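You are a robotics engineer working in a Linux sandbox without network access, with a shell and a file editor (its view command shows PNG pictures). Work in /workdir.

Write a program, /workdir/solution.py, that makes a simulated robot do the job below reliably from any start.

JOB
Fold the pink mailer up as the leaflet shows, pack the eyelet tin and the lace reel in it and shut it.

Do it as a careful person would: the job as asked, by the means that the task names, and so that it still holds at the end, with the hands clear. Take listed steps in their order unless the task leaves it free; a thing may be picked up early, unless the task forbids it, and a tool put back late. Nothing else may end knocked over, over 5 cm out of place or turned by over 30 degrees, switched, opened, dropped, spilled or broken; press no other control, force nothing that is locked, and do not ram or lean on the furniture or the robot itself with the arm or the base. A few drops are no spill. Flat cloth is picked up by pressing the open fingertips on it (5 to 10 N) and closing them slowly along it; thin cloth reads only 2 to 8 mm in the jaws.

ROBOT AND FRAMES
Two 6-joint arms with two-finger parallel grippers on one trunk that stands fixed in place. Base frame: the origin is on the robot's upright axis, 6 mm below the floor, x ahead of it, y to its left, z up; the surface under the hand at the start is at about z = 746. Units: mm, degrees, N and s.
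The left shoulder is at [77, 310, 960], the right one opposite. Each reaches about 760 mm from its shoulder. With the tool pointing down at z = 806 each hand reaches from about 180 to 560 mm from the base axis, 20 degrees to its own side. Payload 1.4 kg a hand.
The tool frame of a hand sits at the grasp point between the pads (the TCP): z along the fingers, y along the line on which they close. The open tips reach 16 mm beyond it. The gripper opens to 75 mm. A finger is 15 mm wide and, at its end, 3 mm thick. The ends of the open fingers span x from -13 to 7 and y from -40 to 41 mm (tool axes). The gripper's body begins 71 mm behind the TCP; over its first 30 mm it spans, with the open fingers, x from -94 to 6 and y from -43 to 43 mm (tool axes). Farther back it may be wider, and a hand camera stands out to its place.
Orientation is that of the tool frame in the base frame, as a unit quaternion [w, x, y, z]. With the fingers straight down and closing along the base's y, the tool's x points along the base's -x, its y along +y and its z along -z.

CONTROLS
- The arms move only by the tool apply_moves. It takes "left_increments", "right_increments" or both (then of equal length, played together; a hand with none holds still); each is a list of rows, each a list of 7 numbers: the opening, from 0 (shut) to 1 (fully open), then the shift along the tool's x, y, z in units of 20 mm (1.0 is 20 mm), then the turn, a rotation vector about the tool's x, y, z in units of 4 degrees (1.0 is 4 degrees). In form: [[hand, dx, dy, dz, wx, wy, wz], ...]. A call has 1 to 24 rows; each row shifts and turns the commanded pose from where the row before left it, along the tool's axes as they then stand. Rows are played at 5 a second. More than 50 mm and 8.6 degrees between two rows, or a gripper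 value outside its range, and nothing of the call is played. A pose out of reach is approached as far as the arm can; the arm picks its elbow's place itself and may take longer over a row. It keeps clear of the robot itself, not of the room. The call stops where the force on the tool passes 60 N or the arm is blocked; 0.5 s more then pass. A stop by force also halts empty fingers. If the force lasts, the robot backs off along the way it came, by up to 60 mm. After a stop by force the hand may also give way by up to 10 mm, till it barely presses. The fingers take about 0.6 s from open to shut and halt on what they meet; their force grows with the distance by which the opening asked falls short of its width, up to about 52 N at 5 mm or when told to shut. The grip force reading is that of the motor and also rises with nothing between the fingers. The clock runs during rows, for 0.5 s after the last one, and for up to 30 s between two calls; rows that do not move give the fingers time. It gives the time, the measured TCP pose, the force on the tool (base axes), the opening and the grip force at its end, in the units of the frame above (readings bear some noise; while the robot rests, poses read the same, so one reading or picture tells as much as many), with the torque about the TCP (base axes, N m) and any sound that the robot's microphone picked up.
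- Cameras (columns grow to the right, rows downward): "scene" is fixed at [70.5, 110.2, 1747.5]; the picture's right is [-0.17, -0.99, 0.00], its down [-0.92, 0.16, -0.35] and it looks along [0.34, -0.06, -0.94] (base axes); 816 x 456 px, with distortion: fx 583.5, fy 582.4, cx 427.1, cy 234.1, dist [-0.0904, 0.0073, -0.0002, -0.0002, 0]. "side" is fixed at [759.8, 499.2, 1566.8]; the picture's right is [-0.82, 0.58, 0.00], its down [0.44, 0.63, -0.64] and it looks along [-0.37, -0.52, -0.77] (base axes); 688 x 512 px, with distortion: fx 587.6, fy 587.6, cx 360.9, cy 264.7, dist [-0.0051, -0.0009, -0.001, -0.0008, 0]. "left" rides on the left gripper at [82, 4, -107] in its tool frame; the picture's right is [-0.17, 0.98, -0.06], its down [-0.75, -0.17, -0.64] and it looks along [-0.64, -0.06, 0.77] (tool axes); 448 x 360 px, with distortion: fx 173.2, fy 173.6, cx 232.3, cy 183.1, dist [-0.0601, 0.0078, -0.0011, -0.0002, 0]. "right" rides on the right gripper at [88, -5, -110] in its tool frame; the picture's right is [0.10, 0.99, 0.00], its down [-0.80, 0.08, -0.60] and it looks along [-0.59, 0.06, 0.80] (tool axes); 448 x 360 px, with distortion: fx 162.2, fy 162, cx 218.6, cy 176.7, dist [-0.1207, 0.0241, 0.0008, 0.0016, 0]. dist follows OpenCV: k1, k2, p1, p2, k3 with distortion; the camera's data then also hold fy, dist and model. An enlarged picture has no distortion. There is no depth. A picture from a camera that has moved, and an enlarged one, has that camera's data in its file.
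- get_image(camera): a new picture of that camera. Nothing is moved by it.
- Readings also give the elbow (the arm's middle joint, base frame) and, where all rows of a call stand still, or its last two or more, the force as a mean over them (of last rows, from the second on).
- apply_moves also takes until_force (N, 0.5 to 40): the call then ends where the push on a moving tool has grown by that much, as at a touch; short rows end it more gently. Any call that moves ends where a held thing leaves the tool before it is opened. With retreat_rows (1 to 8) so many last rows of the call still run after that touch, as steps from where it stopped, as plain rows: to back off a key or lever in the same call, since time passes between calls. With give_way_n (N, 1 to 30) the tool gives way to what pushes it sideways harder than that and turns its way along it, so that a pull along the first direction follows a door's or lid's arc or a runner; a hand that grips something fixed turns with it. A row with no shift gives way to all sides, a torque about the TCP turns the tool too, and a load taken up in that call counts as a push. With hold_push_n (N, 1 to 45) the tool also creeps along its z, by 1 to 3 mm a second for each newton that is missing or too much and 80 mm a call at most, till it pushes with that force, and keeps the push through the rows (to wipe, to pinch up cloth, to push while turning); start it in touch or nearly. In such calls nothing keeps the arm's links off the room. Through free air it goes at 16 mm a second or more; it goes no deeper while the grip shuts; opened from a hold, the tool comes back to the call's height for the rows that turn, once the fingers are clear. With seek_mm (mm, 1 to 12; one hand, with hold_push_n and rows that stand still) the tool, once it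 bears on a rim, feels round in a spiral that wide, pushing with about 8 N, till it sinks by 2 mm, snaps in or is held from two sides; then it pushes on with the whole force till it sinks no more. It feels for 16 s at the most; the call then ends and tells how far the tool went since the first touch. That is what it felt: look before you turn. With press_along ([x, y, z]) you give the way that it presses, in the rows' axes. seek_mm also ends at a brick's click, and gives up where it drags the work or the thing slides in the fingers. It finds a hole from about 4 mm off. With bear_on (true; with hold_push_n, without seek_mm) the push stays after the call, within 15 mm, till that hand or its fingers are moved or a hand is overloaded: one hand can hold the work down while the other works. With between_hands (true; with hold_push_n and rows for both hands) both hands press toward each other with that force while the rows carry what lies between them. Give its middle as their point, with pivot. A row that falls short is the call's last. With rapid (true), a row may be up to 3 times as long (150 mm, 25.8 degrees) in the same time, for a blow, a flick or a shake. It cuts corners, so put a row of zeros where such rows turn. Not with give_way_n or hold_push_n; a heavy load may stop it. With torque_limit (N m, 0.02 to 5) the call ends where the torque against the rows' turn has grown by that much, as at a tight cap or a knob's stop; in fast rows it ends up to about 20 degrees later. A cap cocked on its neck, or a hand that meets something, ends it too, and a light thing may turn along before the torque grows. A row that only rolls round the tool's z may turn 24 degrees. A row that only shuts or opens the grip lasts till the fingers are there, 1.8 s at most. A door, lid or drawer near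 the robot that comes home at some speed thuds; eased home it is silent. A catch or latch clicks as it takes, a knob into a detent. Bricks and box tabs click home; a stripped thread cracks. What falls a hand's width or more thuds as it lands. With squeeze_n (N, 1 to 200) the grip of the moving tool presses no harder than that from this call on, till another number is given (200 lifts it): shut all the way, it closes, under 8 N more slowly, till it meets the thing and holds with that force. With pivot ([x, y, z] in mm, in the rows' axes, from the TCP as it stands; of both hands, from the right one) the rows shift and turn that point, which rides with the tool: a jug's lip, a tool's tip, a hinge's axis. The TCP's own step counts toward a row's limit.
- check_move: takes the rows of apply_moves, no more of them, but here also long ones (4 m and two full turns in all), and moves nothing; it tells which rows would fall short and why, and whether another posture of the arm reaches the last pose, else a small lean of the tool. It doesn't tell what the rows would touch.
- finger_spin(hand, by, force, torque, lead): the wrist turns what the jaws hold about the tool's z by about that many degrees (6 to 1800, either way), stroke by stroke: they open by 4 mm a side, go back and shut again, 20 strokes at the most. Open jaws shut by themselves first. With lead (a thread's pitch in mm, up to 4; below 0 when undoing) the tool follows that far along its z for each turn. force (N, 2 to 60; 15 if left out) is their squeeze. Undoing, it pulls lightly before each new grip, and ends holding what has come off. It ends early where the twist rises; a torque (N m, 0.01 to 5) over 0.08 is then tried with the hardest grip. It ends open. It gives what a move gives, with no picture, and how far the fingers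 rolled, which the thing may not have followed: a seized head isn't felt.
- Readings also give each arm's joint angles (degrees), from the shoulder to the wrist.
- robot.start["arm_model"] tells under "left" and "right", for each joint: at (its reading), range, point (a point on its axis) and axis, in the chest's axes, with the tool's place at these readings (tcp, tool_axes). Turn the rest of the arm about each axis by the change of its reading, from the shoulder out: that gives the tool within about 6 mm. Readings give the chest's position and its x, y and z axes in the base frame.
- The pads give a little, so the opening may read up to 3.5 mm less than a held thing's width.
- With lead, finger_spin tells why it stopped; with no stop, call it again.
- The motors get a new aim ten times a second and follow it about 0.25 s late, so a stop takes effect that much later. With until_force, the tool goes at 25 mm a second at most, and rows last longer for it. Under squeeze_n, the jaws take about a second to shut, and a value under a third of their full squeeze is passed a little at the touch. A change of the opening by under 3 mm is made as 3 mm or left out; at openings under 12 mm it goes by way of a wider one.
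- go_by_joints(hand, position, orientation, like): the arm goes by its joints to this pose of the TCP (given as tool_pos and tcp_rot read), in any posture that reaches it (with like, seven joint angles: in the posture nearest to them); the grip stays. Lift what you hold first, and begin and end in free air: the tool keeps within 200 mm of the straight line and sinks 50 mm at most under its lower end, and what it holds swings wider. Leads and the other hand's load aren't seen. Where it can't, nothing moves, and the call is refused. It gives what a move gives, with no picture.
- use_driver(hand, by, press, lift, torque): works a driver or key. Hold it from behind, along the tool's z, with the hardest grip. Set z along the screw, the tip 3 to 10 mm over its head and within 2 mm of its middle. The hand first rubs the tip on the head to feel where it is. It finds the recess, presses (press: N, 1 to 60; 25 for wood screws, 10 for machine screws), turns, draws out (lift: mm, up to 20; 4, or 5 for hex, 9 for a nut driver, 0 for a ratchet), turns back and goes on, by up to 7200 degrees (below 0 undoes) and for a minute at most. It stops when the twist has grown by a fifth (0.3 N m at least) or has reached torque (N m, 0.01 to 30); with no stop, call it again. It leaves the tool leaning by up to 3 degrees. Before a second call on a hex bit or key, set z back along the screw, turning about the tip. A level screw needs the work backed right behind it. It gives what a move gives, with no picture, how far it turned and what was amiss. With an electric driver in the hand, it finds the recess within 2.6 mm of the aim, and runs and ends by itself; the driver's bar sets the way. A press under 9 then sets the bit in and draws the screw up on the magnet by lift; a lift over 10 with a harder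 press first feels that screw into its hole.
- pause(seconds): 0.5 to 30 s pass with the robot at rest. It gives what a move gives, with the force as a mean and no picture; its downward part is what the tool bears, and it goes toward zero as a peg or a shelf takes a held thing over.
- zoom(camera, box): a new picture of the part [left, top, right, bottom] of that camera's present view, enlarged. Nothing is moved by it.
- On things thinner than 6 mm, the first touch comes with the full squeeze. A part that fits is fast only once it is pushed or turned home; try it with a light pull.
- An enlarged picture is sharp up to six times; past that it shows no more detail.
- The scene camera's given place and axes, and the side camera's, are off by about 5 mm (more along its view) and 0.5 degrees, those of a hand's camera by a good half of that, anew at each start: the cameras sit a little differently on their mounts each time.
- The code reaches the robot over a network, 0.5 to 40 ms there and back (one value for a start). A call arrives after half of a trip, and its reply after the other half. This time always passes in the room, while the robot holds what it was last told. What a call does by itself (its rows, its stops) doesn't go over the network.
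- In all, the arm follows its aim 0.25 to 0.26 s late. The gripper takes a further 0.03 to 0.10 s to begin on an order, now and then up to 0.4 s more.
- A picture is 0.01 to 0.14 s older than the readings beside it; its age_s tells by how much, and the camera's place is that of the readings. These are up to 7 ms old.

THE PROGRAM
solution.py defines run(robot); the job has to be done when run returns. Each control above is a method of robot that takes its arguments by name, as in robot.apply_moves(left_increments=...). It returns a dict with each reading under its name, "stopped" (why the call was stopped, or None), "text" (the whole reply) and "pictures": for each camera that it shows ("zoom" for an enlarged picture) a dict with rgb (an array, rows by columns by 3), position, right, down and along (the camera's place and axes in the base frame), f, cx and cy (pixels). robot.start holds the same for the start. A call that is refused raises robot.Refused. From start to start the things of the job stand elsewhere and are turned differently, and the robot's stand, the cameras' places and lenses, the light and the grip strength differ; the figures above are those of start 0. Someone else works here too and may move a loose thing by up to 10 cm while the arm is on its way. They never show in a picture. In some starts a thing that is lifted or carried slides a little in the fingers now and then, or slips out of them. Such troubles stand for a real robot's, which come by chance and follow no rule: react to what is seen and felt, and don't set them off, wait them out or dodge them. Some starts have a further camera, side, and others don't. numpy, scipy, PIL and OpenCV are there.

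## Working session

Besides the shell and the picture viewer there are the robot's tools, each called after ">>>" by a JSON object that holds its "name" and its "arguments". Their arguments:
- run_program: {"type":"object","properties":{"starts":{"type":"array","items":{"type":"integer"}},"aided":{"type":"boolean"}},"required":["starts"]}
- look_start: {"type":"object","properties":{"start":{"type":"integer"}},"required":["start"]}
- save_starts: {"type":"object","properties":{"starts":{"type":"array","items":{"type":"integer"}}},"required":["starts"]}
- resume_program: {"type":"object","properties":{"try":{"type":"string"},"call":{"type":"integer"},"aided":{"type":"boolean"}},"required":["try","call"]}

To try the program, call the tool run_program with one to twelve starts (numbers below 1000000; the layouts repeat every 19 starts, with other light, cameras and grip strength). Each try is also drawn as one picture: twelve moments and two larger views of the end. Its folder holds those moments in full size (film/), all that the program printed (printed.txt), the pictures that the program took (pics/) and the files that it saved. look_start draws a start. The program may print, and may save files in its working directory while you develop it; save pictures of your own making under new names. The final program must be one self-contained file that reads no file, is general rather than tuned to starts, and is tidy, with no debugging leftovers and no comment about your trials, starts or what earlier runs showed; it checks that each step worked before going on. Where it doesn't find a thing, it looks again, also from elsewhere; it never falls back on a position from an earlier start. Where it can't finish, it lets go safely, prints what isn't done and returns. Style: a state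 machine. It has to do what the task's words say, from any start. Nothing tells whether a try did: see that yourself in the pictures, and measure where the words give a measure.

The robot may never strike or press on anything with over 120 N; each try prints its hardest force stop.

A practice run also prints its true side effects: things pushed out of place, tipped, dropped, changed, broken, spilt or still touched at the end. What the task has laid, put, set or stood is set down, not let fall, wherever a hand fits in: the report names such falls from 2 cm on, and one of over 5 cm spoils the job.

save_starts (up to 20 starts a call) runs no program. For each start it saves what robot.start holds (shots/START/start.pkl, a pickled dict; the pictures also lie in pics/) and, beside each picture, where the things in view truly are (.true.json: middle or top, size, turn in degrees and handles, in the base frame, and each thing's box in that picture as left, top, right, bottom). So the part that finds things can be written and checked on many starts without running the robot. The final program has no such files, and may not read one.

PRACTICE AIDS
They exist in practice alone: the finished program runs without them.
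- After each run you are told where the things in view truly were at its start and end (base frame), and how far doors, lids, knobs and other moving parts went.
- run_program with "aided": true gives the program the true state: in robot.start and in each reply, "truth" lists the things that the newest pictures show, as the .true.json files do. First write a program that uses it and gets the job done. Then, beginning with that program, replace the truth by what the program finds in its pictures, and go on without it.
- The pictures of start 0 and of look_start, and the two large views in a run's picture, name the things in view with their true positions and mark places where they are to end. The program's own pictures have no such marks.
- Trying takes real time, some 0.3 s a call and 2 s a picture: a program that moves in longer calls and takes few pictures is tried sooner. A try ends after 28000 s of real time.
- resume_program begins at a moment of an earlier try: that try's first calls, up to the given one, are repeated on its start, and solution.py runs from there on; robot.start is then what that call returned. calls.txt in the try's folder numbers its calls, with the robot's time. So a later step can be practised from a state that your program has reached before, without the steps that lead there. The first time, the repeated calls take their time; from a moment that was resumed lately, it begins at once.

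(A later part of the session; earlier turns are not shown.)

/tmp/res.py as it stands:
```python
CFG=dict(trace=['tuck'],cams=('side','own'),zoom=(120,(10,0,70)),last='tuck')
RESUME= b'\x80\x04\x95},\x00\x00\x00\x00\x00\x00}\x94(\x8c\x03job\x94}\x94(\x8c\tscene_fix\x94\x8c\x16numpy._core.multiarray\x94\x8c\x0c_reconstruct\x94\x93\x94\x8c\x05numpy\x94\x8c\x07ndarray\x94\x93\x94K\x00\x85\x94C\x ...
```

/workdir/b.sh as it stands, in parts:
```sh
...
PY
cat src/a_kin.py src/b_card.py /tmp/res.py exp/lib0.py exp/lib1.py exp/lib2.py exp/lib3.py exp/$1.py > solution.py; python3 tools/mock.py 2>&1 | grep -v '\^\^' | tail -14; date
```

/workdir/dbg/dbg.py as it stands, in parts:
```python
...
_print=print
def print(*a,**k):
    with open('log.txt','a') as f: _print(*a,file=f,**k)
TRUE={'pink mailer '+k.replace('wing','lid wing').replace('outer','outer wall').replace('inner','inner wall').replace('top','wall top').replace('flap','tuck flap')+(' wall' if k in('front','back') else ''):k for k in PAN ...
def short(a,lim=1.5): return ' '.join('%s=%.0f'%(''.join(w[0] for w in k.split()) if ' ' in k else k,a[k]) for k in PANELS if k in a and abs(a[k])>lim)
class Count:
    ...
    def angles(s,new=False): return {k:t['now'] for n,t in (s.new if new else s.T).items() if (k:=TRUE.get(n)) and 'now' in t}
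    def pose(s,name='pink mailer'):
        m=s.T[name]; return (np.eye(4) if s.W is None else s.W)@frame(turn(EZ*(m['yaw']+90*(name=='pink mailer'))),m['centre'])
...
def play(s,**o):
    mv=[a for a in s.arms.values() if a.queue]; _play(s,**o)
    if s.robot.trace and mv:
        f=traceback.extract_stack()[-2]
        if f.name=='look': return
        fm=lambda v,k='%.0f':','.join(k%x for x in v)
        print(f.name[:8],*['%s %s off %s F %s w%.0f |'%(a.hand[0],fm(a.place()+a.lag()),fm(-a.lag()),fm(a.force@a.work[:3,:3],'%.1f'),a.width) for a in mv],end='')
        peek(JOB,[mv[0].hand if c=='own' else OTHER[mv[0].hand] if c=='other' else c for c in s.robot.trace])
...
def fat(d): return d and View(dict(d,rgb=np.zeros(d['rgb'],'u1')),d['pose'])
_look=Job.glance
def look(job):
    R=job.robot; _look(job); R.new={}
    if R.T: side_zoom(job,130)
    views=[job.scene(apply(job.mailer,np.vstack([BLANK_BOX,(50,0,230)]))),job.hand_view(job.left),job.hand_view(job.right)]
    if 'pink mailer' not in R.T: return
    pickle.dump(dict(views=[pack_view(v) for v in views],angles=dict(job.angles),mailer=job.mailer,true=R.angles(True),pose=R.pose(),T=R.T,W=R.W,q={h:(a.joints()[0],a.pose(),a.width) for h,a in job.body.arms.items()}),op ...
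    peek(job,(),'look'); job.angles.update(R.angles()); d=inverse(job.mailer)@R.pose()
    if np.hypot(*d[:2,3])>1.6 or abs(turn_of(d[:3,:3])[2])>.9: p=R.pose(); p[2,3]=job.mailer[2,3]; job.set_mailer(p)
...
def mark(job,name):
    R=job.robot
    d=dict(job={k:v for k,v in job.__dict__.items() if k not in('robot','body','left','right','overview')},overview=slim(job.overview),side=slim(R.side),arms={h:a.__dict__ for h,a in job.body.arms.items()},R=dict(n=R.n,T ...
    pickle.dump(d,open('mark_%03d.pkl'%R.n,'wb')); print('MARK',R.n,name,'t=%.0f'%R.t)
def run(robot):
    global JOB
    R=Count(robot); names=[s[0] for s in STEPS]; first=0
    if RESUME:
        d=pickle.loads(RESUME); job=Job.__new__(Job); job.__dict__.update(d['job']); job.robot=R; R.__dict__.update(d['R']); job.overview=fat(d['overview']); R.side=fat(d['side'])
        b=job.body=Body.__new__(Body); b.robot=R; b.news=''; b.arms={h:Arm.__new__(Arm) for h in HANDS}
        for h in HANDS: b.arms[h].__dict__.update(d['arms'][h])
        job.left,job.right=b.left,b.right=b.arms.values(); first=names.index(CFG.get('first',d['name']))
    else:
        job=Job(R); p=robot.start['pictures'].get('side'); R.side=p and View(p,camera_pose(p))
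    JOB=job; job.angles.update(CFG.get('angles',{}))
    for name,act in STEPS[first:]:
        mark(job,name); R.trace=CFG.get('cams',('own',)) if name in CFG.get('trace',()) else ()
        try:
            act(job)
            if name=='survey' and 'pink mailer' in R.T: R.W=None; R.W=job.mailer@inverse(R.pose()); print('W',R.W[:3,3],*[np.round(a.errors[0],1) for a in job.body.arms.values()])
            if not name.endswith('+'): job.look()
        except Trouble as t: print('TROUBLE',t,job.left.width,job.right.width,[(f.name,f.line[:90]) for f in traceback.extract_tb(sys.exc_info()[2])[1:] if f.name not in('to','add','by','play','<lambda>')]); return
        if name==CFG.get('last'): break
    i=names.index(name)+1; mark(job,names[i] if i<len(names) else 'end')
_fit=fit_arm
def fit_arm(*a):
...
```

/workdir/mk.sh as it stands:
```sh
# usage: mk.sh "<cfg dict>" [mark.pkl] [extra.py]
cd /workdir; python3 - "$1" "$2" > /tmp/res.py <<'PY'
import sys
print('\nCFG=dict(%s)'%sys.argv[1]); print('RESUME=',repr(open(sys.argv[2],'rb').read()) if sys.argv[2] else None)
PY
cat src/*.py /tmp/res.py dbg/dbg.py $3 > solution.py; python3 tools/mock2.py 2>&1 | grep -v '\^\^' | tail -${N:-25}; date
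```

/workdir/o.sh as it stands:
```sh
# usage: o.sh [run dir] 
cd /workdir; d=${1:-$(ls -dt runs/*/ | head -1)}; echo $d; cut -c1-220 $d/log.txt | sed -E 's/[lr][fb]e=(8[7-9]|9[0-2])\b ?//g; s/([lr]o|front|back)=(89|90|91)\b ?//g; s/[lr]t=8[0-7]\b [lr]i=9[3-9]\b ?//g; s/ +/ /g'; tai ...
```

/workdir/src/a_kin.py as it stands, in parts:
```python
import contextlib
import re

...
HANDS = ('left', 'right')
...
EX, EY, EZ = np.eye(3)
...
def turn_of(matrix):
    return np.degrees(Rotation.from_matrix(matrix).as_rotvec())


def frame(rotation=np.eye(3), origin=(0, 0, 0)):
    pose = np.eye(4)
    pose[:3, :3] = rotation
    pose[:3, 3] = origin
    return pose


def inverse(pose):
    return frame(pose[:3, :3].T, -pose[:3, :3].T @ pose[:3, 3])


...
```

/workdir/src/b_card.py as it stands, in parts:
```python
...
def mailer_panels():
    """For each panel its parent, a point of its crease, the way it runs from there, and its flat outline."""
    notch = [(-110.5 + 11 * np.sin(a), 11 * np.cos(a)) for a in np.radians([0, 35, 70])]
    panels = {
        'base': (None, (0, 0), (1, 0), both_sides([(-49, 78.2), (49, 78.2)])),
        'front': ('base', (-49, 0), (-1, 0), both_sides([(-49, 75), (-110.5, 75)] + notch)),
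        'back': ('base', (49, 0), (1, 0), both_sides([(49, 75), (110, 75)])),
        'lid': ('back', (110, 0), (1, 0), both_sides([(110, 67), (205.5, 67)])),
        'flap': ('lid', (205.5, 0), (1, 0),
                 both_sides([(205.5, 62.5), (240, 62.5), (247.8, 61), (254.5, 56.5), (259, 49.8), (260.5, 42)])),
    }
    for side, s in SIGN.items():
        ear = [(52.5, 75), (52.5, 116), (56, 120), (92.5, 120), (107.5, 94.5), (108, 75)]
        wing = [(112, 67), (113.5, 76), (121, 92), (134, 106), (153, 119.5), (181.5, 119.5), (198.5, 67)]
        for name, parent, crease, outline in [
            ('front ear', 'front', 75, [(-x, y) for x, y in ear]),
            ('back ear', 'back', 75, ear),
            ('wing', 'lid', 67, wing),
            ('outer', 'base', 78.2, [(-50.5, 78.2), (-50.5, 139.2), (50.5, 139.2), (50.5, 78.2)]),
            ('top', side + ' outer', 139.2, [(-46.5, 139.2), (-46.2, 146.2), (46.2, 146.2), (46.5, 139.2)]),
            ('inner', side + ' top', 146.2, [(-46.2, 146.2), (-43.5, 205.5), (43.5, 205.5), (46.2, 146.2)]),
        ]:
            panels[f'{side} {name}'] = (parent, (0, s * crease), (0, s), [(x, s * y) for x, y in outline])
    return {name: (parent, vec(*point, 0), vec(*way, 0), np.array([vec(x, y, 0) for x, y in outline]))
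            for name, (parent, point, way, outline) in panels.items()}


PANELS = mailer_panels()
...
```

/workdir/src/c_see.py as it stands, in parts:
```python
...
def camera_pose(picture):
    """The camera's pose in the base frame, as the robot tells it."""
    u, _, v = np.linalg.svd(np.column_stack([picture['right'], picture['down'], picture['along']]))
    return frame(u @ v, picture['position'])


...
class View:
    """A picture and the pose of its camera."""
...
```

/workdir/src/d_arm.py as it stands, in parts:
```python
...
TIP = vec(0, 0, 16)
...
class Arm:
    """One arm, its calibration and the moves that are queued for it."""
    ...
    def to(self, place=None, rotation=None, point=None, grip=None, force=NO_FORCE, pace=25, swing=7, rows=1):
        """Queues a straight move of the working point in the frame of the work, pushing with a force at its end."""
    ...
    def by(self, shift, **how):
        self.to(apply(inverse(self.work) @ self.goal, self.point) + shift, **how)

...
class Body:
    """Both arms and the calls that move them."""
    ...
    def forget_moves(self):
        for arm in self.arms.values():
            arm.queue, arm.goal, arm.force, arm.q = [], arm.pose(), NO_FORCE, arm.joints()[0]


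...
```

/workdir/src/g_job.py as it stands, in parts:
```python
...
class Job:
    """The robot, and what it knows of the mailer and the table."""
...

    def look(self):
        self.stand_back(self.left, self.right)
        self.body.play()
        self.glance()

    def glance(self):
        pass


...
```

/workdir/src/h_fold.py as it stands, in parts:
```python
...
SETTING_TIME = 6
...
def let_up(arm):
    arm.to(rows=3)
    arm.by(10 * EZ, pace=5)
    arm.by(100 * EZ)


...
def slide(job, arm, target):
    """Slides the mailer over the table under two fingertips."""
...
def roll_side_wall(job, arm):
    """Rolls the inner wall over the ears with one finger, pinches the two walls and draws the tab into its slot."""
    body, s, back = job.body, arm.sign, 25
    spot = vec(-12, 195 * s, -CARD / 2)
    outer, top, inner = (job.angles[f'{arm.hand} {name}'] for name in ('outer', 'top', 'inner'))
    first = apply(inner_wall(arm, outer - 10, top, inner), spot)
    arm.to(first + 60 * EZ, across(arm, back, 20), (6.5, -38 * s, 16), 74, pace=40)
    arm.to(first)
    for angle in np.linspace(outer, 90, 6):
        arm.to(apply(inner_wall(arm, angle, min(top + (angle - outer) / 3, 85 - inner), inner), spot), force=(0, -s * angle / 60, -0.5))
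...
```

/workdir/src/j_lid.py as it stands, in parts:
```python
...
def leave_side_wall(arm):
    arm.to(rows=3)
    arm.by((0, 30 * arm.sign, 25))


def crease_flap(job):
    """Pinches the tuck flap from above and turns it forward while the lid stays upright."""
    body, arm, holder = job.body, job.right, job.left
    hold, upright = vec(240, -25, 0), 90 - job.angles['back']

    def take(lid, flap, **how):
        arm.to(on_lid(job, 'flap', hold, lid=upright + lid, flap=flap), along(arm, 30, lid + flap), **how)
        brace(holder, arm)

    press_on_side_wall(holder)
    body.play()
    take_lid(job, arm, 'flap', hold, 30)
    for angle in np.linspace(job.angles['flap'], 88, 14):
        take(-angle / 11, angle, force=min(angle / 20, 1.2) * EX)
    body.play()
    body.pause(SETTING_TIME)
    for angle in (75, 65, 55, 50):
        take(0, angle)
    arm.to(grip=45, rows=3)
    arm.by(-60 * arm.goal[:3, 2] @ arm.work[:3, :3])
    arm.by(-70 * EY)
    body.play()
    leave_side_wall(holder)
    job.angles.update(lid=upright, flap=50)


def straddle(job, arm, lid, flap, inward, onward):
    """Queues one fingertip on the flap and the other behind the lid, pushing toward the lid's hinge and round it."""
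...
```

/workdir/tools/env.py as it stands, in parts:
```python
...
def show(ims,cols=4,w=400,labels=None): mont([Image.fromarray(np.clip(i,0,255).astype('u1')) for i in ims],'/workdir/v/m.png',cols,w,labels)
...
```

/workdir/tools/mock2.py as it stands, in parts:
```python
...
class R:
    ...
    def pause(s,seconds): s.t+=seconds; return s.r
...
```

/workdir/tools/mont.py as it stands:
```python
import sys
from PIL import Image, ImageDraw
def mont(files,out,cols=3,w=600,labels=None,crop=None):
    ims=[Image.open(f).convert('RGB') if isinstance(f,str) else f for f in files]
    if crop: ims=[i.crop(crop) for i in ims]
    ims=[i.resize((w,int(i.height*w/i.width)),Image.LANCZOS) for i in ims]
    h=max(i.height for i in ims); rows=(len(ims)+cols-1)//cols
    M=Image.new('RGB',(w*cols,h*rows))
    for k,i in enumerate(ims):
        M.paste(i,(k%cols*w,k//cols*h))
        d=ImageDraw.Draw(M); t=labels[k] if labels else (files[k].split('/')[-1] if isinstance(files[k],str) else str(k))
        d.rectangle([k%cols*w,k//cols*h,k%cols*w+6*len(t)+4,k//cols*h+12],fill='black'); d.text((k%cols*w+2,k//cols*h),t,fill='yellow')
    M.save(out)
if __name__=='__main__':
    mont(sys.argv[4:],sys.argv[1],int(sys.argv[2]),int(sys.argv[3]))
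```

```bash
cd /workdir && sh o.sh; cat src/c_see.py src/e_cal.py; cat tools/env.py; ls runs/*/look_*.pkl | wc -l
```

```text
runs/064_start0/
MARK 357 tuck t=610
tuck_fla l -10,76,63 off 2,3,-3 F 0.0,-1.0,-14.0 w57 | r 39,12,194 off 2,-1,-2 F 0.0,0.0,0.0 w40 | == 360 [ 0. -1. 0.] 0 flap=49 lw=102 rw=102 
tuck_fla l -10,76,63 off 2,4,-4 F -0.9,0.0,-14.0 w56 | r 7,12,142 off 2,-3,-4 F 1.7,-0.0,-7.8 w27 | == 363 [ 0. -1. 0.] 0 lid=13 flap=115 lw=102 rw=102 
tuck_fla l -10,76,63 off 2,4,-4 F -0.5,0.0,-14.0 w56 | r -8,12,131 off 0,-3,-4 F 1.0,-0.0,-7.8 w27 | == 367 [ 0. -1. 0.] 0 lid=24 flap=115 lw=102 rw=102 
tuck_fla l -10,76,63 off 2,4,-4 F -0.9,0.0,-14.0 w56 | r -21,12,118 off 2,-4,-4 F 1.7,-0.0,-6.2 w29 | == 370 [ 1. -1. 0.] 0 lid=36 flap=115 lw=102 rw=102 
tuck_fla l -10,76,63 off 2,4,-4 F -1.0,0.0,-14.0 w56 | r -32,12,102 off 4,-4,-1 F 2.0,-0.0,-4.9 w31 | == 373 [ 1. -1. 0.] 0 lid=46 flap=115 lw=102 rw=102 
tuck_fla l -10,76,63 off 1,4,-4 F -1.2,0.0,-14.0 w56 | r -38,12,84 off 5,-4,3 F 2.3,-0.0,-4.0 w34 | == 376 [ 1. -1. 0.] 0 lid=56 flap=115 lw=102 rw=102 
tuck_fla l -10,76,63 off 1,4,-4 F -1.5,0.0,-14.0 w56 | r -41,12,70 off 5,-4,2 F 2.9,-0.0,-3.6 w37 | == 379 [ 1. -1. 0.] 0 lid=66 flap=115 lw=102 rw=102 
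tuck_fla l -10,106,88 off 2,0,-1 F 0.0,0.0,0.0 w57 | r -9,12,63 off -2,-7,-5 F 0.0,0.0,-8.0 w67 | == 382 [-19. -3. 0.] 1 lid=92 flap=88 lw=102 rw=102 
 == look 389 [-18. -1. 0.] 1 lw=102 rw=102 
MARK 389 end t=646
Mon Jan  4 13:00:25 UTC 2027


# ---------------------------------------------------------------- pictures

TABLE_HEIGHT = 746


def camera_pose(picture):
    """The camera's pose in the base frame, as the robot tells it."""
    u, _, v = np.linalg.svd(np.column_stack([picture['right'], picture['down'], picture['along']]))
    return frame(u @ v, picture['position'])


def nudge(values):
    return frame(turn(values[:3]), values[3:])


def sample(image, pixels):
    """The image's values at an array of pixels; 0 outside it."""
    grid = np.clip(pixels, -1e4, 1e4).astype('f4').reshape(len(pixels), -1, 2)
    return cv2.remap(image, grid, None, cv2.INTER_LINEAR).reshape(pixels.shape[:-1] + image.shape[2:])


class View:
    """A picture and the pose of its camera."""

    def __init__(self, picture, pose):
        self.pose = pose
        self.rgb = cv2.GaussianBlur(picture['rgb'].astype('f4'), (0, 0), 0.7)
        self.size = vec(*self.rgb.shape[1::-1])
        self.focal = vec(picture['f'], picture.get('fy', picture['f']))
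        self.centre = vec(picture['cx'], picture['cy'])
        self.distortion = picture.get('dist')
        red, green, blue = cv2.split(self.rgb)
        self.pink = red - green + 1.2 * np.minimum(blue - green, 0)

    def pixels(self, points, pose=None):
        """Where points show; those that the lens doesn't take in land far outside the picture."""
        local = apply(inverse(self.pose if pose is None else pose), points)
        flat = local[..., :2] / np.maximum(local[..., 2:], 5)
        if self.distortion is not None:
            k1, k2, p1, p2, k3 = self.distortion
            x, y = flat[..., 0], flat[..., 1]
            r = np.minimum(x * x + y * y, 2.5)
            gain = np.where(r < 2.5, 1 + k1 * r + k2 * r ** 2 + k3 * r ** 3, 3)
            flat = np.stack([x * gain + 2 * p1 * x * y + p2 * (r + 2 * x * x),
                             y * gain + 2 * p2 * x * y + p1 * (r + 2 * y * y)], -1)
        return self.centre + self.focal * flat

    def holds(self, pixels):
        return ((pixels > 1) & (pixels < self.size - 2)).all(-1)

    def box_round(self, points):
        pixels = self.pixels(points)
        return np.r_[np.maximum(pixels.min(0), 0), np.minimum(pixels.max(0), self.size)].tolist()


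class Plan:
    """A grid over a level plane: rows run along x and columns along y."""

    def __init__(self, low, high, step):
        self.low, self.step = vec(*low), step
        self.xy = np.stack(np.meshgrid(*(np.arange(a, b, step) for a, b in zip(low, high)), indexing='ij'), -1)

    def pixels(self, view, height):
        return view.pixels(np.dstack([self.xy, np.full(self.xy.shape[:2], height)]))

    def cells(self, points):
        return ((np.asarray(points)[..., :2] - self.low) / self.step)[..., ::-1]

    def mask(self, outlines):
        mask = np.zeros(self.xy.shape[:2], 'u1')
        for outline in outlines:
            cv2.fillPoly(mask, [np.round(self.cells(outline) * 16).astype('i4')], 1, shift=4)
        return mask


def disc(radius):
    return cv2.getStructuringElement(cv2.MORPH_ELLIPSE, (2 * int(radius) + 1,) * 2)


def find_flat_blank(view, middle, height):
    """The pose of the flat blank on a level plane, to some millimetres, and how well it matches."""
    plan, patch = Plan(middle - 620, middle + 620, 4), Plan((-292, -292), (293, 293), 4)
    pink = np.clip(sample(view.pink, plan.pixels(view, height)), 0, 50)
    best = (0, None)
    for yaw in range(-180, 180, 3):
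        inside = patch.mask([outline @ turn(yaw * EZ).T for *_, outline in PANELS.values()])
        ring = cv2.dilate(inside, disc(6)) - inside
        match = cv2.matchTemplate(pink, (inside / inside.sum() - ring / ring.sum()).astype('f4'), cv2.TM_CCORR)
        _, score, _, (column, row) = cv2.minMaxLoc(match)
        if score > best[0]:
            best = (score, frame(turn(yaw * EZ), (*plan.xy[row, column] + 292, height)))
    return best[::-1]


def blank_rim():
    """Points on the upper rim of the flat blank that have bare table beside them, and their outward normals."""
    plan = Plan((-130, -230), (280, 230), 0.5)
    card = plan.mask([outline for *_, outline in PANELS.values()])
    points, normals = np.vstack([RIMS[name][0] for name in PANELS]), np.vstack([RIMS[name][1] for name in PANELS])
    free = sample(card, plan.cells(points[:, None] + normals[:, None] * vec(3, 6, 9)[:, None])).max(1) == 0
    free &= (abs(points[:, 1]) < 204) | (abs(points[:, 0]) > 12)
    return points[free] + CARD / 2 * EZ, normals[free]


BLANK_RIM = blank_rim()


def rim_contrast(view, pose):
    points, normals = BLANK_RIM
    pixels = view.pixels(points[::3, None] + normals[::3, None] * vec(-7, 7)[:, None], pose)
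    pink = np.clip(sample(view.pink, pixels), 0, 45)
    return (pink[:, 0] - pink[:, 1]) @ view.holds(pixels).all(1)


def sight_flat_blank(view, reaches):
    """Corrects the camera's pose by the flat blank's rim. Tells whether the rim was found."""
    points, normals = BLANK_RIM
    for reach in reaches:
        pixels = view.pixels(points)
        along = unit(view.pixels(points + np.cross(normals, EZ)) - pixels)
        across = along[:, ::-1] * (-1, 1)
        across *= np.sign(((view.pixels(points + normals) - pixels) * across).sum(1))[:, None]
        steps = np.arange(-reach - 3, reach + 3.1, 0.25)
        lines = pixels[:, None] + across[:, None] * steps[:, None]
        pink, light = sample(view.pink, lines), sample(view.rgb, lines).mean(-1)
        peak = gaussian_filter1d(pink, 2, order=1)[:, 12:-12].argmin(1)
        rows = np.arange(len(peak))
        good = view.holds(lines).all(1) & (pink[rows, peak] - pink[rows, peak + 24] > 16)
        good &= light[rows, peak + 24] > 0.4 * light[rows, peak]
        if good.sum() < 80:
            return False
        found = lines[rows, peak + 12][good]
        fit = least_squares(lambda x: ((view.pixels(points[good], view.pose @ nudge(x)) - found) * across[good]).sum(1),
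                            np.zeros(6), loss='cauchy', f_scale=max(0.4, reach / 6), max_nfev=30)
        view.pose = view.pose @ nudge(fit.x)
    return np.mean(abs(fit.fun) < 1) > 0.7


# ---------------------------------------------------------------- calibration on the flat blank

# Rows: joint offsets, sag, play under weight, play when driven, the arm's stand, the camera's mount.
ERROR_MEANS = np.array([[0] * 6, [0, 0.045, 0.03, 0.3, 0.2, 0], [0] * 6, [-0.15, -0.03, 0, -0.03, -0.04, -0.04],
                        [0] * 6, [0] * 6])
ERROR_SPREADS = np.array([[3] * 6, [0.05, 0.05, 0.05, 0.3, 0.3, 0.3], [0.1, 0.1, 0.1, 0.2, 0.2, 0.2], [0.1] * 6,
                          [0.7, 0.7, 1, 12, 12, 12], [0.3, 0.3, 0.3, 3, 3, 3]])

# Hand postures and fingertip places (x, y to the hand's side, z) from which a hand's camera sights the blank.
SIGHTINGS = [
    (across, 0, 50, (30, 200, 120)), (across, 30, 25, (70, 130, 90)), (across, 45, 0, (50, 70, 100)),
    (across, 20, -15, (0, 40, 70)), (across, 0, 0, (50, 120, 60)), (across, 5, 10, (-10, 170, 70)),
    (along, 45, 0, (0, 110, 70)), (along, 35, 25, (80, 40, 90)), (along, 30, -10, (-20, 10, 60)),
    (along, 0, 0, (-50, 30, 70)), (along, 10, 35, (40, 70, 100)),
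]


def sight_from_afar(view):
    """Finds the flat blank in a view whose direction is off by several degrees."""
    turns = [view.pose @ frame(turn((x, y, z))) for x in range(-12, 13, 3) for y in range(-12, 13, 3) for z in (-4, 0, 4)]
    view.pose = max(turns, key=lambda pose: rim_contrast(view, pose))
    return sight_flat_blank(view, (14, 8, 5, 3, 2))


def fit_arm(arm, blank, mount, sightings):
    """Fits the arm's errors to camera poses that were sighted on the blank. Gives the misses in millimetres."""
    def model(x):
        x = ERROR_MEANS + x.reshape(6, 6) * ERROR_SPREADS
        return x[:4], blank @ nudge(x[4]) @ inverse(blank), mount @ nudge(x[5])

    def misses(x):
        errors, stand, camera = model(x)
        steps = [inverse(stand @ chain(arm.hand, q + (errors * causes).sum(0))[0]) @ blank @ seen @ inverse(camera)
                 for q, causes, seen in sightings]
        return np.array([np.r_[step[:3, 3], 3 * turn_of(step[:3, :3])] for step in steps])

    fit = least_squares(lambda x: np.r_[misses(x).ravel(), x / 2], np.zeros(36), loss='soft_l1', max_nfev=25)
    arm.errors, arm.stand, arm.mount = model(fit.x)
    return np.linalg.norm(misses(fit.x)[:, :3], axis=1)


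def park(body, *arms):
    for arm in arms:
        arm.work = np.eye(4)
        arm.to((230, 430 * arm.sign, 930), DOWN, TIP, pace=40, swing=8)
    body.play()


def sighting_poses(arm, blank):
    """The sighting poses that this arm can take, each brought toward the middle of its reach as far as needed."""
    for posture, first, second, (x, y, z) in SIGHTINGS:
        rotation, place = posture(arm, first, second), apply(blank, (x, y * arm.sign, z))
        for share in np.arange(0, 1, 0.1):
            tip = place + share * (vec(370, 130 * arm.sign, place[2]) - place)
            q, room = arm.joints_at(frame(rotation, tip - rotation @ TIP))
            if room > 6 and chest_gap(arm_balls(arm.hand, q)) > 45:
                yield tip, rotation
                break


def calibrate_arm(body, arm, blank):
    shots = []
    for tip, rotation in list(sighting_poses(arm, blank)):
        arm.to(tip, rotation, TIP, grip=0, pace=40, swing=8)
        arm.to()
        body.play()
        picture = body.robot.get_image(camera=arm.hand)['pictures'][arm.hand]
        mount = inverse(arm.read) @ camera_pose(picture)
        shots.append((*arm.joints(), View(picture, inverse(blank) @ arm.pose() @ arm.mount)))
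    park(body, arm)
    sightings = [(q, causes, view.pose) for q, causes, view in shots if sight_from_afar(view)]
    if len(sightings) < 6 or np.median(fit_arm(arm, blank, mount, sightings)) > 1.5:
        raise Trouble(f'the {arm.hand} camera does not find the blank where it lay')
    body.forget_moves()
import glob,pickle,json,sys,time
for _f in sorted(glob.glob('/workdir/src/*.py')): exec(compile(open(_f).read(),_f,'exec'))
sys.path.insert(0,'/workdir/tools')
from mont import mont
from PIL import Image
np.set_printoptions(precision=1,suppress=True,linewidth=200)
def shot(k):
    s=pickle.load(open(f'/workdir/shots/{k}/start.pkl','rb')); th={}
    for f in glob.glob(f'/workdir/shots/{k}/pics/*.true.json'): th.update({t['name']:t for t in json.load(open(f))['things']})
    return s,th
def show(ims,cols=4,w=400,labels=None): mont([Image.fromarray(np.clip(i,0,255).astype('u1')) for i in ims],'/workdir/v/m.png',cols,w,labels)
import hand as H, itertools
class _A:
    def __init__(s,h): s.hand=h; s.sign=SIGN[h]
LA,RA=_A('left'),_A('right')
def P(p,R,pt=(0,0,16)): return frame(R,vec(*p)-R@vec(*pt))
def pair(l,r,at=(392,0,0)):
    M=frame(turn(at[2]*EZ),(at[0],at[1],742)); (ql,ml),(qr,mr)=joints_for('left',M@l),joints_for('right',M@r); bl,br=arm_balls('left',ql),arm_balls('right',qr)
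    return dict(arms=round(arm_gap(bl,br)),room=(round(ml),round(mr)),chest=round(min(chest_gap(bl),chest_gap(br))))
54
```

```bash
cd /workdir && cat > tools/looks.py <<'E'
exec(open('/workdir/tools/env.py').read())
def load(f):
    d=pickle.load(open(f,'rb')); d['V']=[View(dict(v,rgb=cv2.imdecode(v['rgb'],1)),v['pose']) for v in d['views']]
    TRUE={'pink mailer '+k.replace('wing','lid wing').replace('outer','outer wall').replace('inner','inner wall').replace('top','wall top').replace('flap','tuck flap')+(' wall' if k in('front','back') else ''):k for k in PANELS}
    d['all']={k:t['now'] for n,t in d['T'].items() if (k:=TRUE.get(n)) and 'now' in t}; return d
def short(a,lim=1.5): return ' '.join('%s=%.0f'%(''.join(w[0] for w in k.split()) if ' ' in k else k,a[k]) for k in PANELS if k in a and abs(a[k])>lim)
E
python3 - <<'E'
exec(open('tools/looks.py').read())
fs=sorted(glob.glob('runs/*/look_*.pkl'))
for i,f in enumerate(fs):
    d=load(f); print(i,f[5:8],f[-7:-4],d['V'][0].size,short(d['all']))
E
```

```text
0 041 053 [816. 453.] 
1 043 069 [816. 453.] lbe=102
2 043 086 [816. 453.] lbe=102 rbe=102
3 044 103 [816. 453.] back=17 lbe=102 rbe=90
4 044 119 [816. 453.] back=28 lbe=102 rbe=89
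5 044 127 [816. 453.] back=28 lbe=102 rbe=89
6 044 148 [816. 453.] back=28 lbe=102 rbe=89
7 044 166 [816. 453.] back=28 lbe=102 rbe=89
8 045 098 [816. 453.] back=32 lbe=102 rbe=90
9 045 110 [816. 453.] back=36 lbe=102 rbe=90
10 045 118 [816. 453.] back=36 lbe=102 rbe=90
11 045 137 [816. 453.] back=36 lbe=102 rbe=90
12 045 154 [816. 453.] back=36 lbe=102 rbe=90
13 046 148 [816. 453.] back=35 lbe=82 rbe=90
14 047 145 [816. 453.] front=5 back=36 lbe=102 rbe=90
15 048 137 [816. 453.] back=36 lbe=102 rbe=90
16 048 155 [816. 453.] back=36 lbe=102 rbe=90
17 049 134 [816. 453.] front=8 back=36 lbe=102 rbe=90
18 049 152 [816. 453.] front=7 back=35 lbe=102 rbe=90 ro=3 rt=2 ri=2
19 050 118 [816. 453.] back=36 lbe=102 rbe=90
20 050 141 [816. 453.] front=5 back=36 lbe=102 rbe=90
21 052 128 [816. 453.] front=93 back=37 lbe=102 rbe=90
22 052 145 [816. 453.] front=49 back=37 lbe=101 rbe=90
23 053 147 [816. 453.] front=86 back=37 lfe=-13 lbe=102 rfe=-13 rbe=90
24 054 172 [816. 453.] front=91 back=36 lfe=-13 lbe=98 rfe=72 rbe=90
25 054 188 [816. 453.] front=92 back=36 lfe=74 lbe=98 rfe=72 rbe=90
26 055 168 [816. 453.] front=92 back=36 lfe=-13 lbe=98 rfe=71 rbe=90
27 055 182 [816. 453.] front=92 back=36 lfe=75 lbe=98 rfe=71 rbe=90
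28 055 210 [816. 453.] front=92 back=36 lfe=94 lbe=98 lo=51 rfe=71 rbe=90
29 056 210 [816. 453.] front=92 back=36 lfe=91 lbe=98 lo=51 lt=38 li=15 rfe=71 rbe=90
30 056 220 [816. 453.] front=86 back=86 lfe=91 lbe=98 lo=51 lt=38 li=15 rfe=71 rbe=91
31 057 251 [816. 453.] front=88 back=87 lfe=89 lbe=89 lo=90 lt=86 li=94 rfe=71 rbe=91
32 058 256 [816. 453.] front=88 back=87 lfe=89 lbe=89 lo=90 lt=86 li=94 rfe=71 rbe=91
33 058 273 [816. 453.] front=91 back=87 lfe=89 lbe=89 lo=90 lt=86 li=94 rfe=90 rbe=91 ro=51 rt=58
34 058 301 [816. 453.] front=89 back=87 lfe=89 lbe=89 lo=90 lt=86 li=94 rfe=90 rbe=89 ro=51 rt=58
35 059 294 [816. 453.] front=91 back=89 lfe=89 lbe=89 lo=90 lt=86 li=94 rfe=89 rbe=89 ro=90 rt=80 ri=99
36 059 315 [816. 453.] front=91 back=91 lid=6 lfe=89 lbe=89 lw=3 lo=90 lt=86 li=94 rfe=89 rbe=89 ro=90 rt=80 ri=99
37 059 329 [816. 453.] front=91 back=91 lid=8 lfe=89 lbe=89 lw=3 lo=90 lt=86 li=94 rfe=89 rbe=89 rw=5 ro=90 rt=80 ri=99
38 060 313 [816. 453.] front=91 back=90 lfe=89 lbe=89 lw=14 lo=90 lt=86 li=94 rfe=89 rbe=89 ro=90 rt=80 ri=99
39 060 326 [816. 453.] front=91 back=90 lfe=89 lbe=89 lw=14 lo=90 lt=86 li=94 rfe=89 rbe=89 rw=23 ro=90 rt=80 ri=99
40 060 339 [816. 453.] front=91 back=91 lid=12 flap=-6 lfe=89 lbe=89 lw=13 lo=90 lt=86 li=94 rfe=89 rbe=89 rw=20 ro=90 rt=89 ri=90
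41 061 329 [816. 453.] front=91 back=90 lid=-2 lfe=89 lbe=89 lw=18 lo=90 lt=86 li=94 rfe=89 rbe=89 ro=90 rt=80 ri=99
42 061 350 [816. 453.] front=90 back=90 lfe=89 lbe=89 lw=18 lo=90 lt=86 li=94 rfe=89 rbe=89 rw=102 ro=90 rt=80 ri=99
43 061 366 [816. 453.] front=90 back=90 flap=47 lfe=90 lbe=90 lw=12 lo=90 lt=86 li=94 rfe=89 rbe=89 rw=102 ro=90 rt=80 ri=99
44 061 396 [816. 453.] front=90 back=90 flap=54 lfe=90 lbe=90 lw=12 lo=90 lt=86 li=94 rfe=89 rbe=89 rw=102 ro=90 rt=80 ri=99
45 061 408 [816. 453.] front=90 back=91 flap=54 lfe=90 lbe=90 lw=12 lo=90 lt=86 li=94 rfe=89 rbe=89 rw=102 ro=90 rt=80 ri=99
46 062 327 [816. 453.] front=91 back=90 lfe=89 lbe=89 lw=102 lo=90 lt=86 li=94 rfe=89 rbe=89 ro=90 rt=80 ri=99
47 062 346 [816. 453.] front=91 back=90 lfe=89 lbe=89 lw=102 lo=90 lt=86 li=94 rfe=89 rbe=89 rw=102 ro=90 rt=80 ri=99
48 062 357 [816. 453.] front=90 back=90 flap=49 lfe=90 lbe=90 lw=102 lo=90 lt=86 li=94 rfe=89 rbe=89 rw=102 ro=90 rt=80 ri=99
49 062 393 [816. 453.] front=90 back=91 lid=4 flap=55 lfe=90 lbe=90 lw=102 lo=90 lt=86 li=94 rfe=89 rbe=89 rw=102 ro=90 rt=80 ri=99
50 062 405 [816. 453.] front=90 back=91 lid=18 flap=55 lfe=90 lbe=90 lw=102 lo=90 lt=86 li=94 rfe=89 rbe=89 rw=102 ro=90 rt=80 ri=99
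51 063 408 [816. 453.] front=89 back=91 lid=92 flap=88 lfe=90 lbe=90 lw=102 lo=90 lt=86 li=94 rfe=89 rbe=89 rw=102 ro=90 rt=80 ri=99
52 063 423 [816. 453.] front=89 back=91 lid=92 flap=88 lfe=90 lbe=90 lw=102 lo=90 lt=86 li=94 rfe=89 rbe=89 rw=102 ro=90 rt=80 ri=99
53 064 389 [816. 453.] front=89 back=91 lid=92 flap=88 lfe=90 lbe=90 lw=102 lo=90 lt=86 li=94 rfe=89 rbe=89 rw=102 ro=90 rt=80 ri=99
```

```bash
cd /workdir && python3 - <<'E'
exec(open('tools/looks.py').read())
fs=sorted(glob.glob('runs/*/look_*.pkl')); ims=[]
for i in (9,27,33,48):
    d=load(fs[i]); V=d['V']; ims+=[V[0].rgb[:,130:690],V[1].rgb,V[2].rgb]
show(ims,3,500)
E
```

```text
(no output)
```

View /workdir/v/m.png

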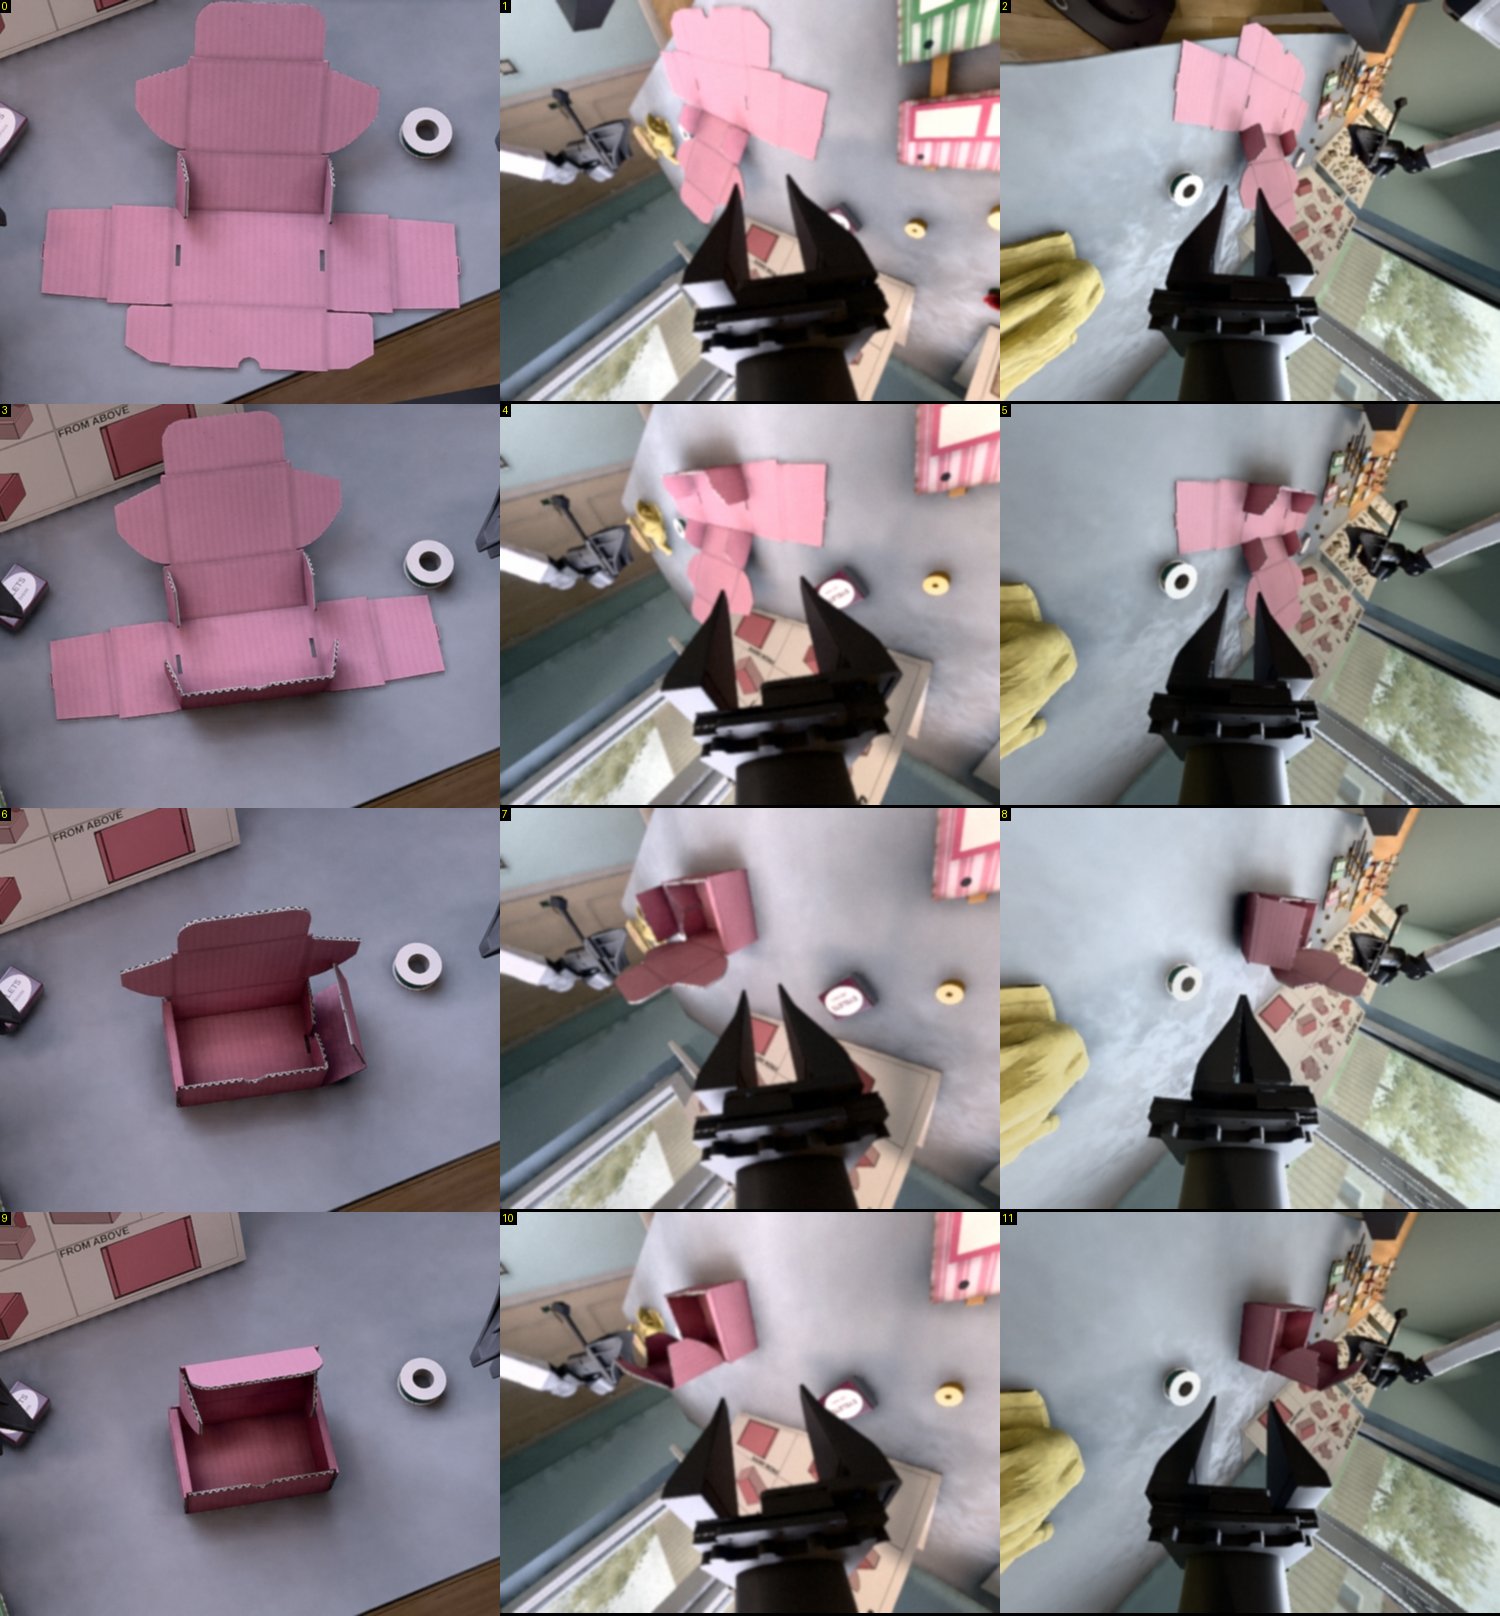

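```bash
cd /workdir && cat tools/mock2.py && cat > src/z_run.py <<'E'


# ---------------------------------------------------------------- the state machine

State = namedtuple('State', 'act done moves tries', defaults=((), 4))


def at_least(**least):
    return lambda job: all(job.angles[name.replace('_', ' ')] >= angle for name, angle in least.items())


def side_states(hand):
    """The states that fold one side of the mailer, with the hand of that side."""
    def by_hand(act):
        return lambda job: act(job, job.body.arms[hand])

    def folded(panel, angle):
        return at_least(**{f'{hand} {panel}': angle}), [f'{hand} {panel}']

    def rolled(outer, over):
        return lambda job: job.angles[wall[0]] >= outer and job.angles[wall[1]] + job.angles[wall[2]] >= over

    wall = [f'{hand} {panel}' for panel in ('outer', 'top', 'inner')]
    return {
        'back ear': State(by_hand(fold_back_ear), *folded('back ear', 75), 6),
        'front ear': State(by_hand(fold_front_ear), *folded('front ear', 62)),
        'outer wall': State(by_hand(lift_side_wall), rolled(35, 25), wall),
        'inner wall': State(lock_left_wall if hand == 'left' else lock_right_wall, rolled(82, 170), wall + ['back']),
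        'wing': State(by_hand(fold_wing), *folded('wing', 84)),
    }


LEFT, RIGHT = side_states('left'), side_states('right')
STATES = {
    'find the blank': State(survey, lambda job: job.mailer is not None),
    'fold the left back ear': LEFT['back ear'],
    'fold the right back ear': RIGHT['back ear'],
    'raise the back wall': State(raise_back_wall, at_least(back=34), ['back'], 5),
    'slide': State(lambda job: slide(job, job.left, frame(origin=(340, np.clip(job.mailer[1, 3], -40, 20), job.mailer[2, 3]))),
                   lambda job: job.angles['front'] > 30 or abs(job.mailer[0, 3] - 345) < 20 and abs(job.mailer[1, 3] + 10) < 45 and abs(job.mailer[1, 0]) < 0.1),
    'lift the front wall': State(raise_front_wall, at_least(front=30), ['base', 'front']),
    'stand the front wall up': State(fold_front_wall, at_least(front=76), ['front']),
    'fold the right front ear': RIGHT['front ear'],
    'fold the left front ear': LEFT['front ear'],
    'raise the left outer wall': LEFT['outer wall'],
    'lock the left inner wall': LEFT['inner wall'],
    'raise the right outer wall': RIGHT['outer wall'],
    'lock the right inner wall': RIGHT['inner wall'],
    'fold the left wing': LEFT['wing'],
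    'fold the right wing': RIGHT['wing'],
    'crease the tuck flap': State(crease_flap, at_least(flap=38), ['flap']),
    'shut the lid': State(tuck_flap, at_least(lid=86, flap=80), ['lid', 'flap']),
}


def states_left(job):
    return [name for name, state in STATES.items() if not state.done(job)]


def let_go(job):
    """Eases both hands off whatever they touch, and draws them back and up."""
    body = job.body
    for _ in range(3):
        with contextlib.suppress(Trouble, job.robot.Refused):
            body.forget_moves()
            for arm in body.arms.values():
                arm.to(point=TIP, grip=max(arm.width, 26), rows=3)
                with contextlib.suppress(Trouble):
                    arm.by(-40 * arm.goal[:3, 2] @ arm.work[:3, :3], pace=10)
                    arm.by(70 * EZ)
            body.play(squeeze_n=200)
            return


def perform(job, name):
    """Carries a state out and looks at what came of it."""
    try:
        STATES[name].act(job)
        job.look(STATES[name].moves)
    except (Trouble, job.robot.Refused) as trouble:
        print(f'{name}: {trouble}')
        let_go(job)
        if job.mailer is not None:
            with contextlib.suppress(Trouble, job.robot.Refused):
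                job.look(STATES[name].moves)


def work(job):
    """The machine's state is always the first one that the cameras don't show as done."""
    tries = Counter()
    while (left := states_left(job)) and tries[left[0]] < STATES[left[0]].tries:
        tries[left[0]] += 1
        perform(job, left[0])
    print('Not done: ' + ', '.join(left) if left else 'The mailer is folded, packed and shut.')


def run(robot):
    work(Job(robot))
E
sed -i 's/^import re$/import re\nfrom collections import Counter, namedtuple/' src/a_kin.py
python3 - <<'E'
s=open('src/g_job.py').read()
s=s.replace("def look(self):","def look(self, moved=()):").replace("        self.glance()\n","        self.glance(moved)\n").replace("def glance(self):","def glance(self, moved=()):")
open('src/g_job.py','w').write(s)
s=open('src/b_card.py').read()
s=s.replace("'base': (None, (0, 0), (1, 0),","'base': (None, (49, 0), (-1, 0),")
open('src/b_card.py','w').write(s)
s=open('src/j_lid.py').read()
s=s.replace("rows=2)\n    leave_side_wall(holder)\n    body.play()\n    body.pause(SETTING_TIME)\n    let_up(arm)","rows=2)\n    holder.to(force=-12 * EZ, rows=5)\n    leave_side_wall(holder)\n    body.play()\n    body.pause(SETTING_TIME)\n    let_up(arm)")
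open('src/j_lid.py','w').write(s)
s=open('dbg/dbg.py').read()
s=s.replace("def look(job):\n    R=job.robot; _look(job); R.new={}","def look(job,moved=()):\n    R=job.robot; _look(job,moved); R.new={}").replace("angles=dict(job.angles),mailer","moved=moved,angles=dict(job.angles),mailer")
a=s.index("def run(robot):"); b=s.index("_fit=fit_arm")
s=s[:a]+'''class Stop(BaseException): pass
def hit(name,keys): return any(k in name for k in keys)
_perform=perform
def perform(job,name):
    R=job.robot; mark(job,name)
    if hit(name,CFG.get('stop',())): raise Stop
    R.trace=CFG.get('cams',('own',)) if hit(name,CFG.get('trace',())) else ()
    _perform(job,name)
    if hit(name,CFG.get('once',())): mark(job,'end'); raise Stop
_let_go=let_go
def let_go(job):
    print('TROUBLE',job.left.width,job.right.width,[(f.name,f.line[:70]) for f in traceback.extract_tb(sys.exc_info()[2])[1:] if f.name not in('to','add','by','play','<lambda>')]); _let_go(job)
_set=Job.set_mailer
def set_mailer(job,pose):
    R=job.robot; first=job.mailer is None; _set(job,pose)
    if first and 'pink mailer' in R.T: R.W=None; R.W=job.mailer@inverse(R.pose()); print('W',R.W[:3,3],pose[:3,3],'%.0f'%turn_of(pose[:3,:3])[2])
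Job.set_mailer=set_mailer
def run(robot):
    global JOB
    R=Count(robot)
    if RESUME:
        d=pickle.loads(RESUME); job=Job.__new__(Job); job.__dict__.update(d['job']); job.robot=R; R.__dict__.update(d['R']); job.overview=fat(d['overview']); R.side=fat(d['side'])
        b=job.body=Body.__new__(Body); b.robot=R; b.news=''; b.arms={h:Arm.__new__(Arm) for h in HANDS}
        for h in HANDS: b.arms[h].__dict__.update(d['arms'][h])
        job.left,job.right=b.left,b.right=b.arms.values()
    else:
        job=Job(R); p=robot.start['pictures'].get('side'); R.side=p and View(p,camera_pose(p))
    JOB=job; job.angles.update(CFG.get('angles',{}))
    try: work(job); mark(job,'end'); _print('left:',states_left(job)[:1],short(R.angles()))
    except Stop: pass
'''+s[b:]
open('dbg/dbg.py','w').write(s)
E
N=40 sh mk.sh "trace=['fold','raise','lift','stand','lock','crease','shut'],cams=('side',),zoom=(150,(10,0,50))"
```

```text
"""dry run of solution.py: kinematic checks and clearances"""
import sys,pickle,os,traceback; sys.path[:0]=['/workdir','/workdir/tools']; os.chdir('/tmp')
import solution as S, numpy as np, hand as H
from scipy.spatial.transform import Rotation
S.print=lambda *a,**k: print(*a) if a[0] in('TROUBLE',) else None
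class R:
    Refused=KeyError
    def __init__(s):
        s.start=pickle.load(open('/workdir/shots/0/start.pkl','rb')); s.r={k:v for k,v in s.start.items() if k!='pictures'}; s.r['text']=''; s.T={h:S.reading(s.r,h) for h in S.HANDS}; s.t=0
    def apply_moves(s,**k):
        s.r=dict(s.r); s.t+=.5+.2*max(len(k.get(h+'_increments',[])) for h in S.HANDS)
        for h,a in S.JOB.body.arms.items():
            T=S.chain(h,a.q)[0]; q=Rotation.from_matrix(T[:3,:3]).as_quat(); s.r[h+'_tcp_rot']=[q[3],*q[:3]]; s.r[h+'_tool_pos']=T[:3,3]; s.r[h+'_gripper_width']=Any(a.grip)
        return s.r
    def pause(s,seconds): s.t+=seconds; return s.r
    def get_image(s,**k): return dict(s.r,pictures=s.start['pictures'])
    def zoom(s,camera,box): return dict(s.r,pictures={'zoom':s.start['pictures'][camera]})
class Any(float):
    __lt__=__gt__=lambda s,o:True
_p=S._play; SEEN=set()
def play(b,**o):
    job=S.JOB; worst={}; paths=[[q for *_,q in a.queue] or [a.q] for a in b.arms.values()]
    for i in range(max(map(len,paths))): worst['arms']=min(worst.get('arms',99),S.arm_gap(*(S.arm_balls(h,p[min(i,len(p)-1)]) for h,p in zip(S.HANDS,paths)))-8)
    for h,a in b.arms.items():
        for aim,g,q in a.queue:
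            P=S.inverse(job.mailer)@a.stand@S.chain(h,q+(a.errors*S.error_causes(h,q)).sum(0))[0]; qa,room=S.joints_for(h,aim)
            m=H.gaps(P,round(g/3)*3,job.angles,tip=-10); m['low']-=15; m['chest']=S.chest_gap(S.arm_balls(h,qa))-30; m['room']=room+1
            for k,v in m.items(): worst[h[0]+' '+k]=min(worst.get(h[0]+' '+k,99),v)
    w={k:round(v) for k,v in worst.items() if v<3 and (S.CUR,k) not in SEEN}; SEEN.update((S.CUR,k) for k in w if k[2:] in S.PANELS)
    if w: print('  warn',[(f.name,f.lineno) for f in traceback.extract_stack() if f.name not in('play','<module>','run','<lambda>')],w)
    _p(b,**o)
S._play=play; S.Body.check_apart=lambda s:None; S.Job.glance=lambda j:None; S.peek=lambda *a:None; _m=S.mark; S.mark=lambda j,n:(print(n),setattr(S,'CUR',n))
def survey(job): x,y,a=map(float,sys.argv[1:4] or (334,-16,-11)); job.set_mailer(S.frame(S.turn(S.EZ*a),(x,y,742))); S.park(job.body,job.left,job.right)
S.STEPS[0]=('survey',survey)
r=R(); S.run(r); print('mock time',round(r.t))
Traceback (most recent call last):
  File "/workdir/tools/mock2.py", line 34, in <module>
    S.STEPS[0]=('survey',survey)
AttributeError: module 'solution' has no attribute 'STEPS'
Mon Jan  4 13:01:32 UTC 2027
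```

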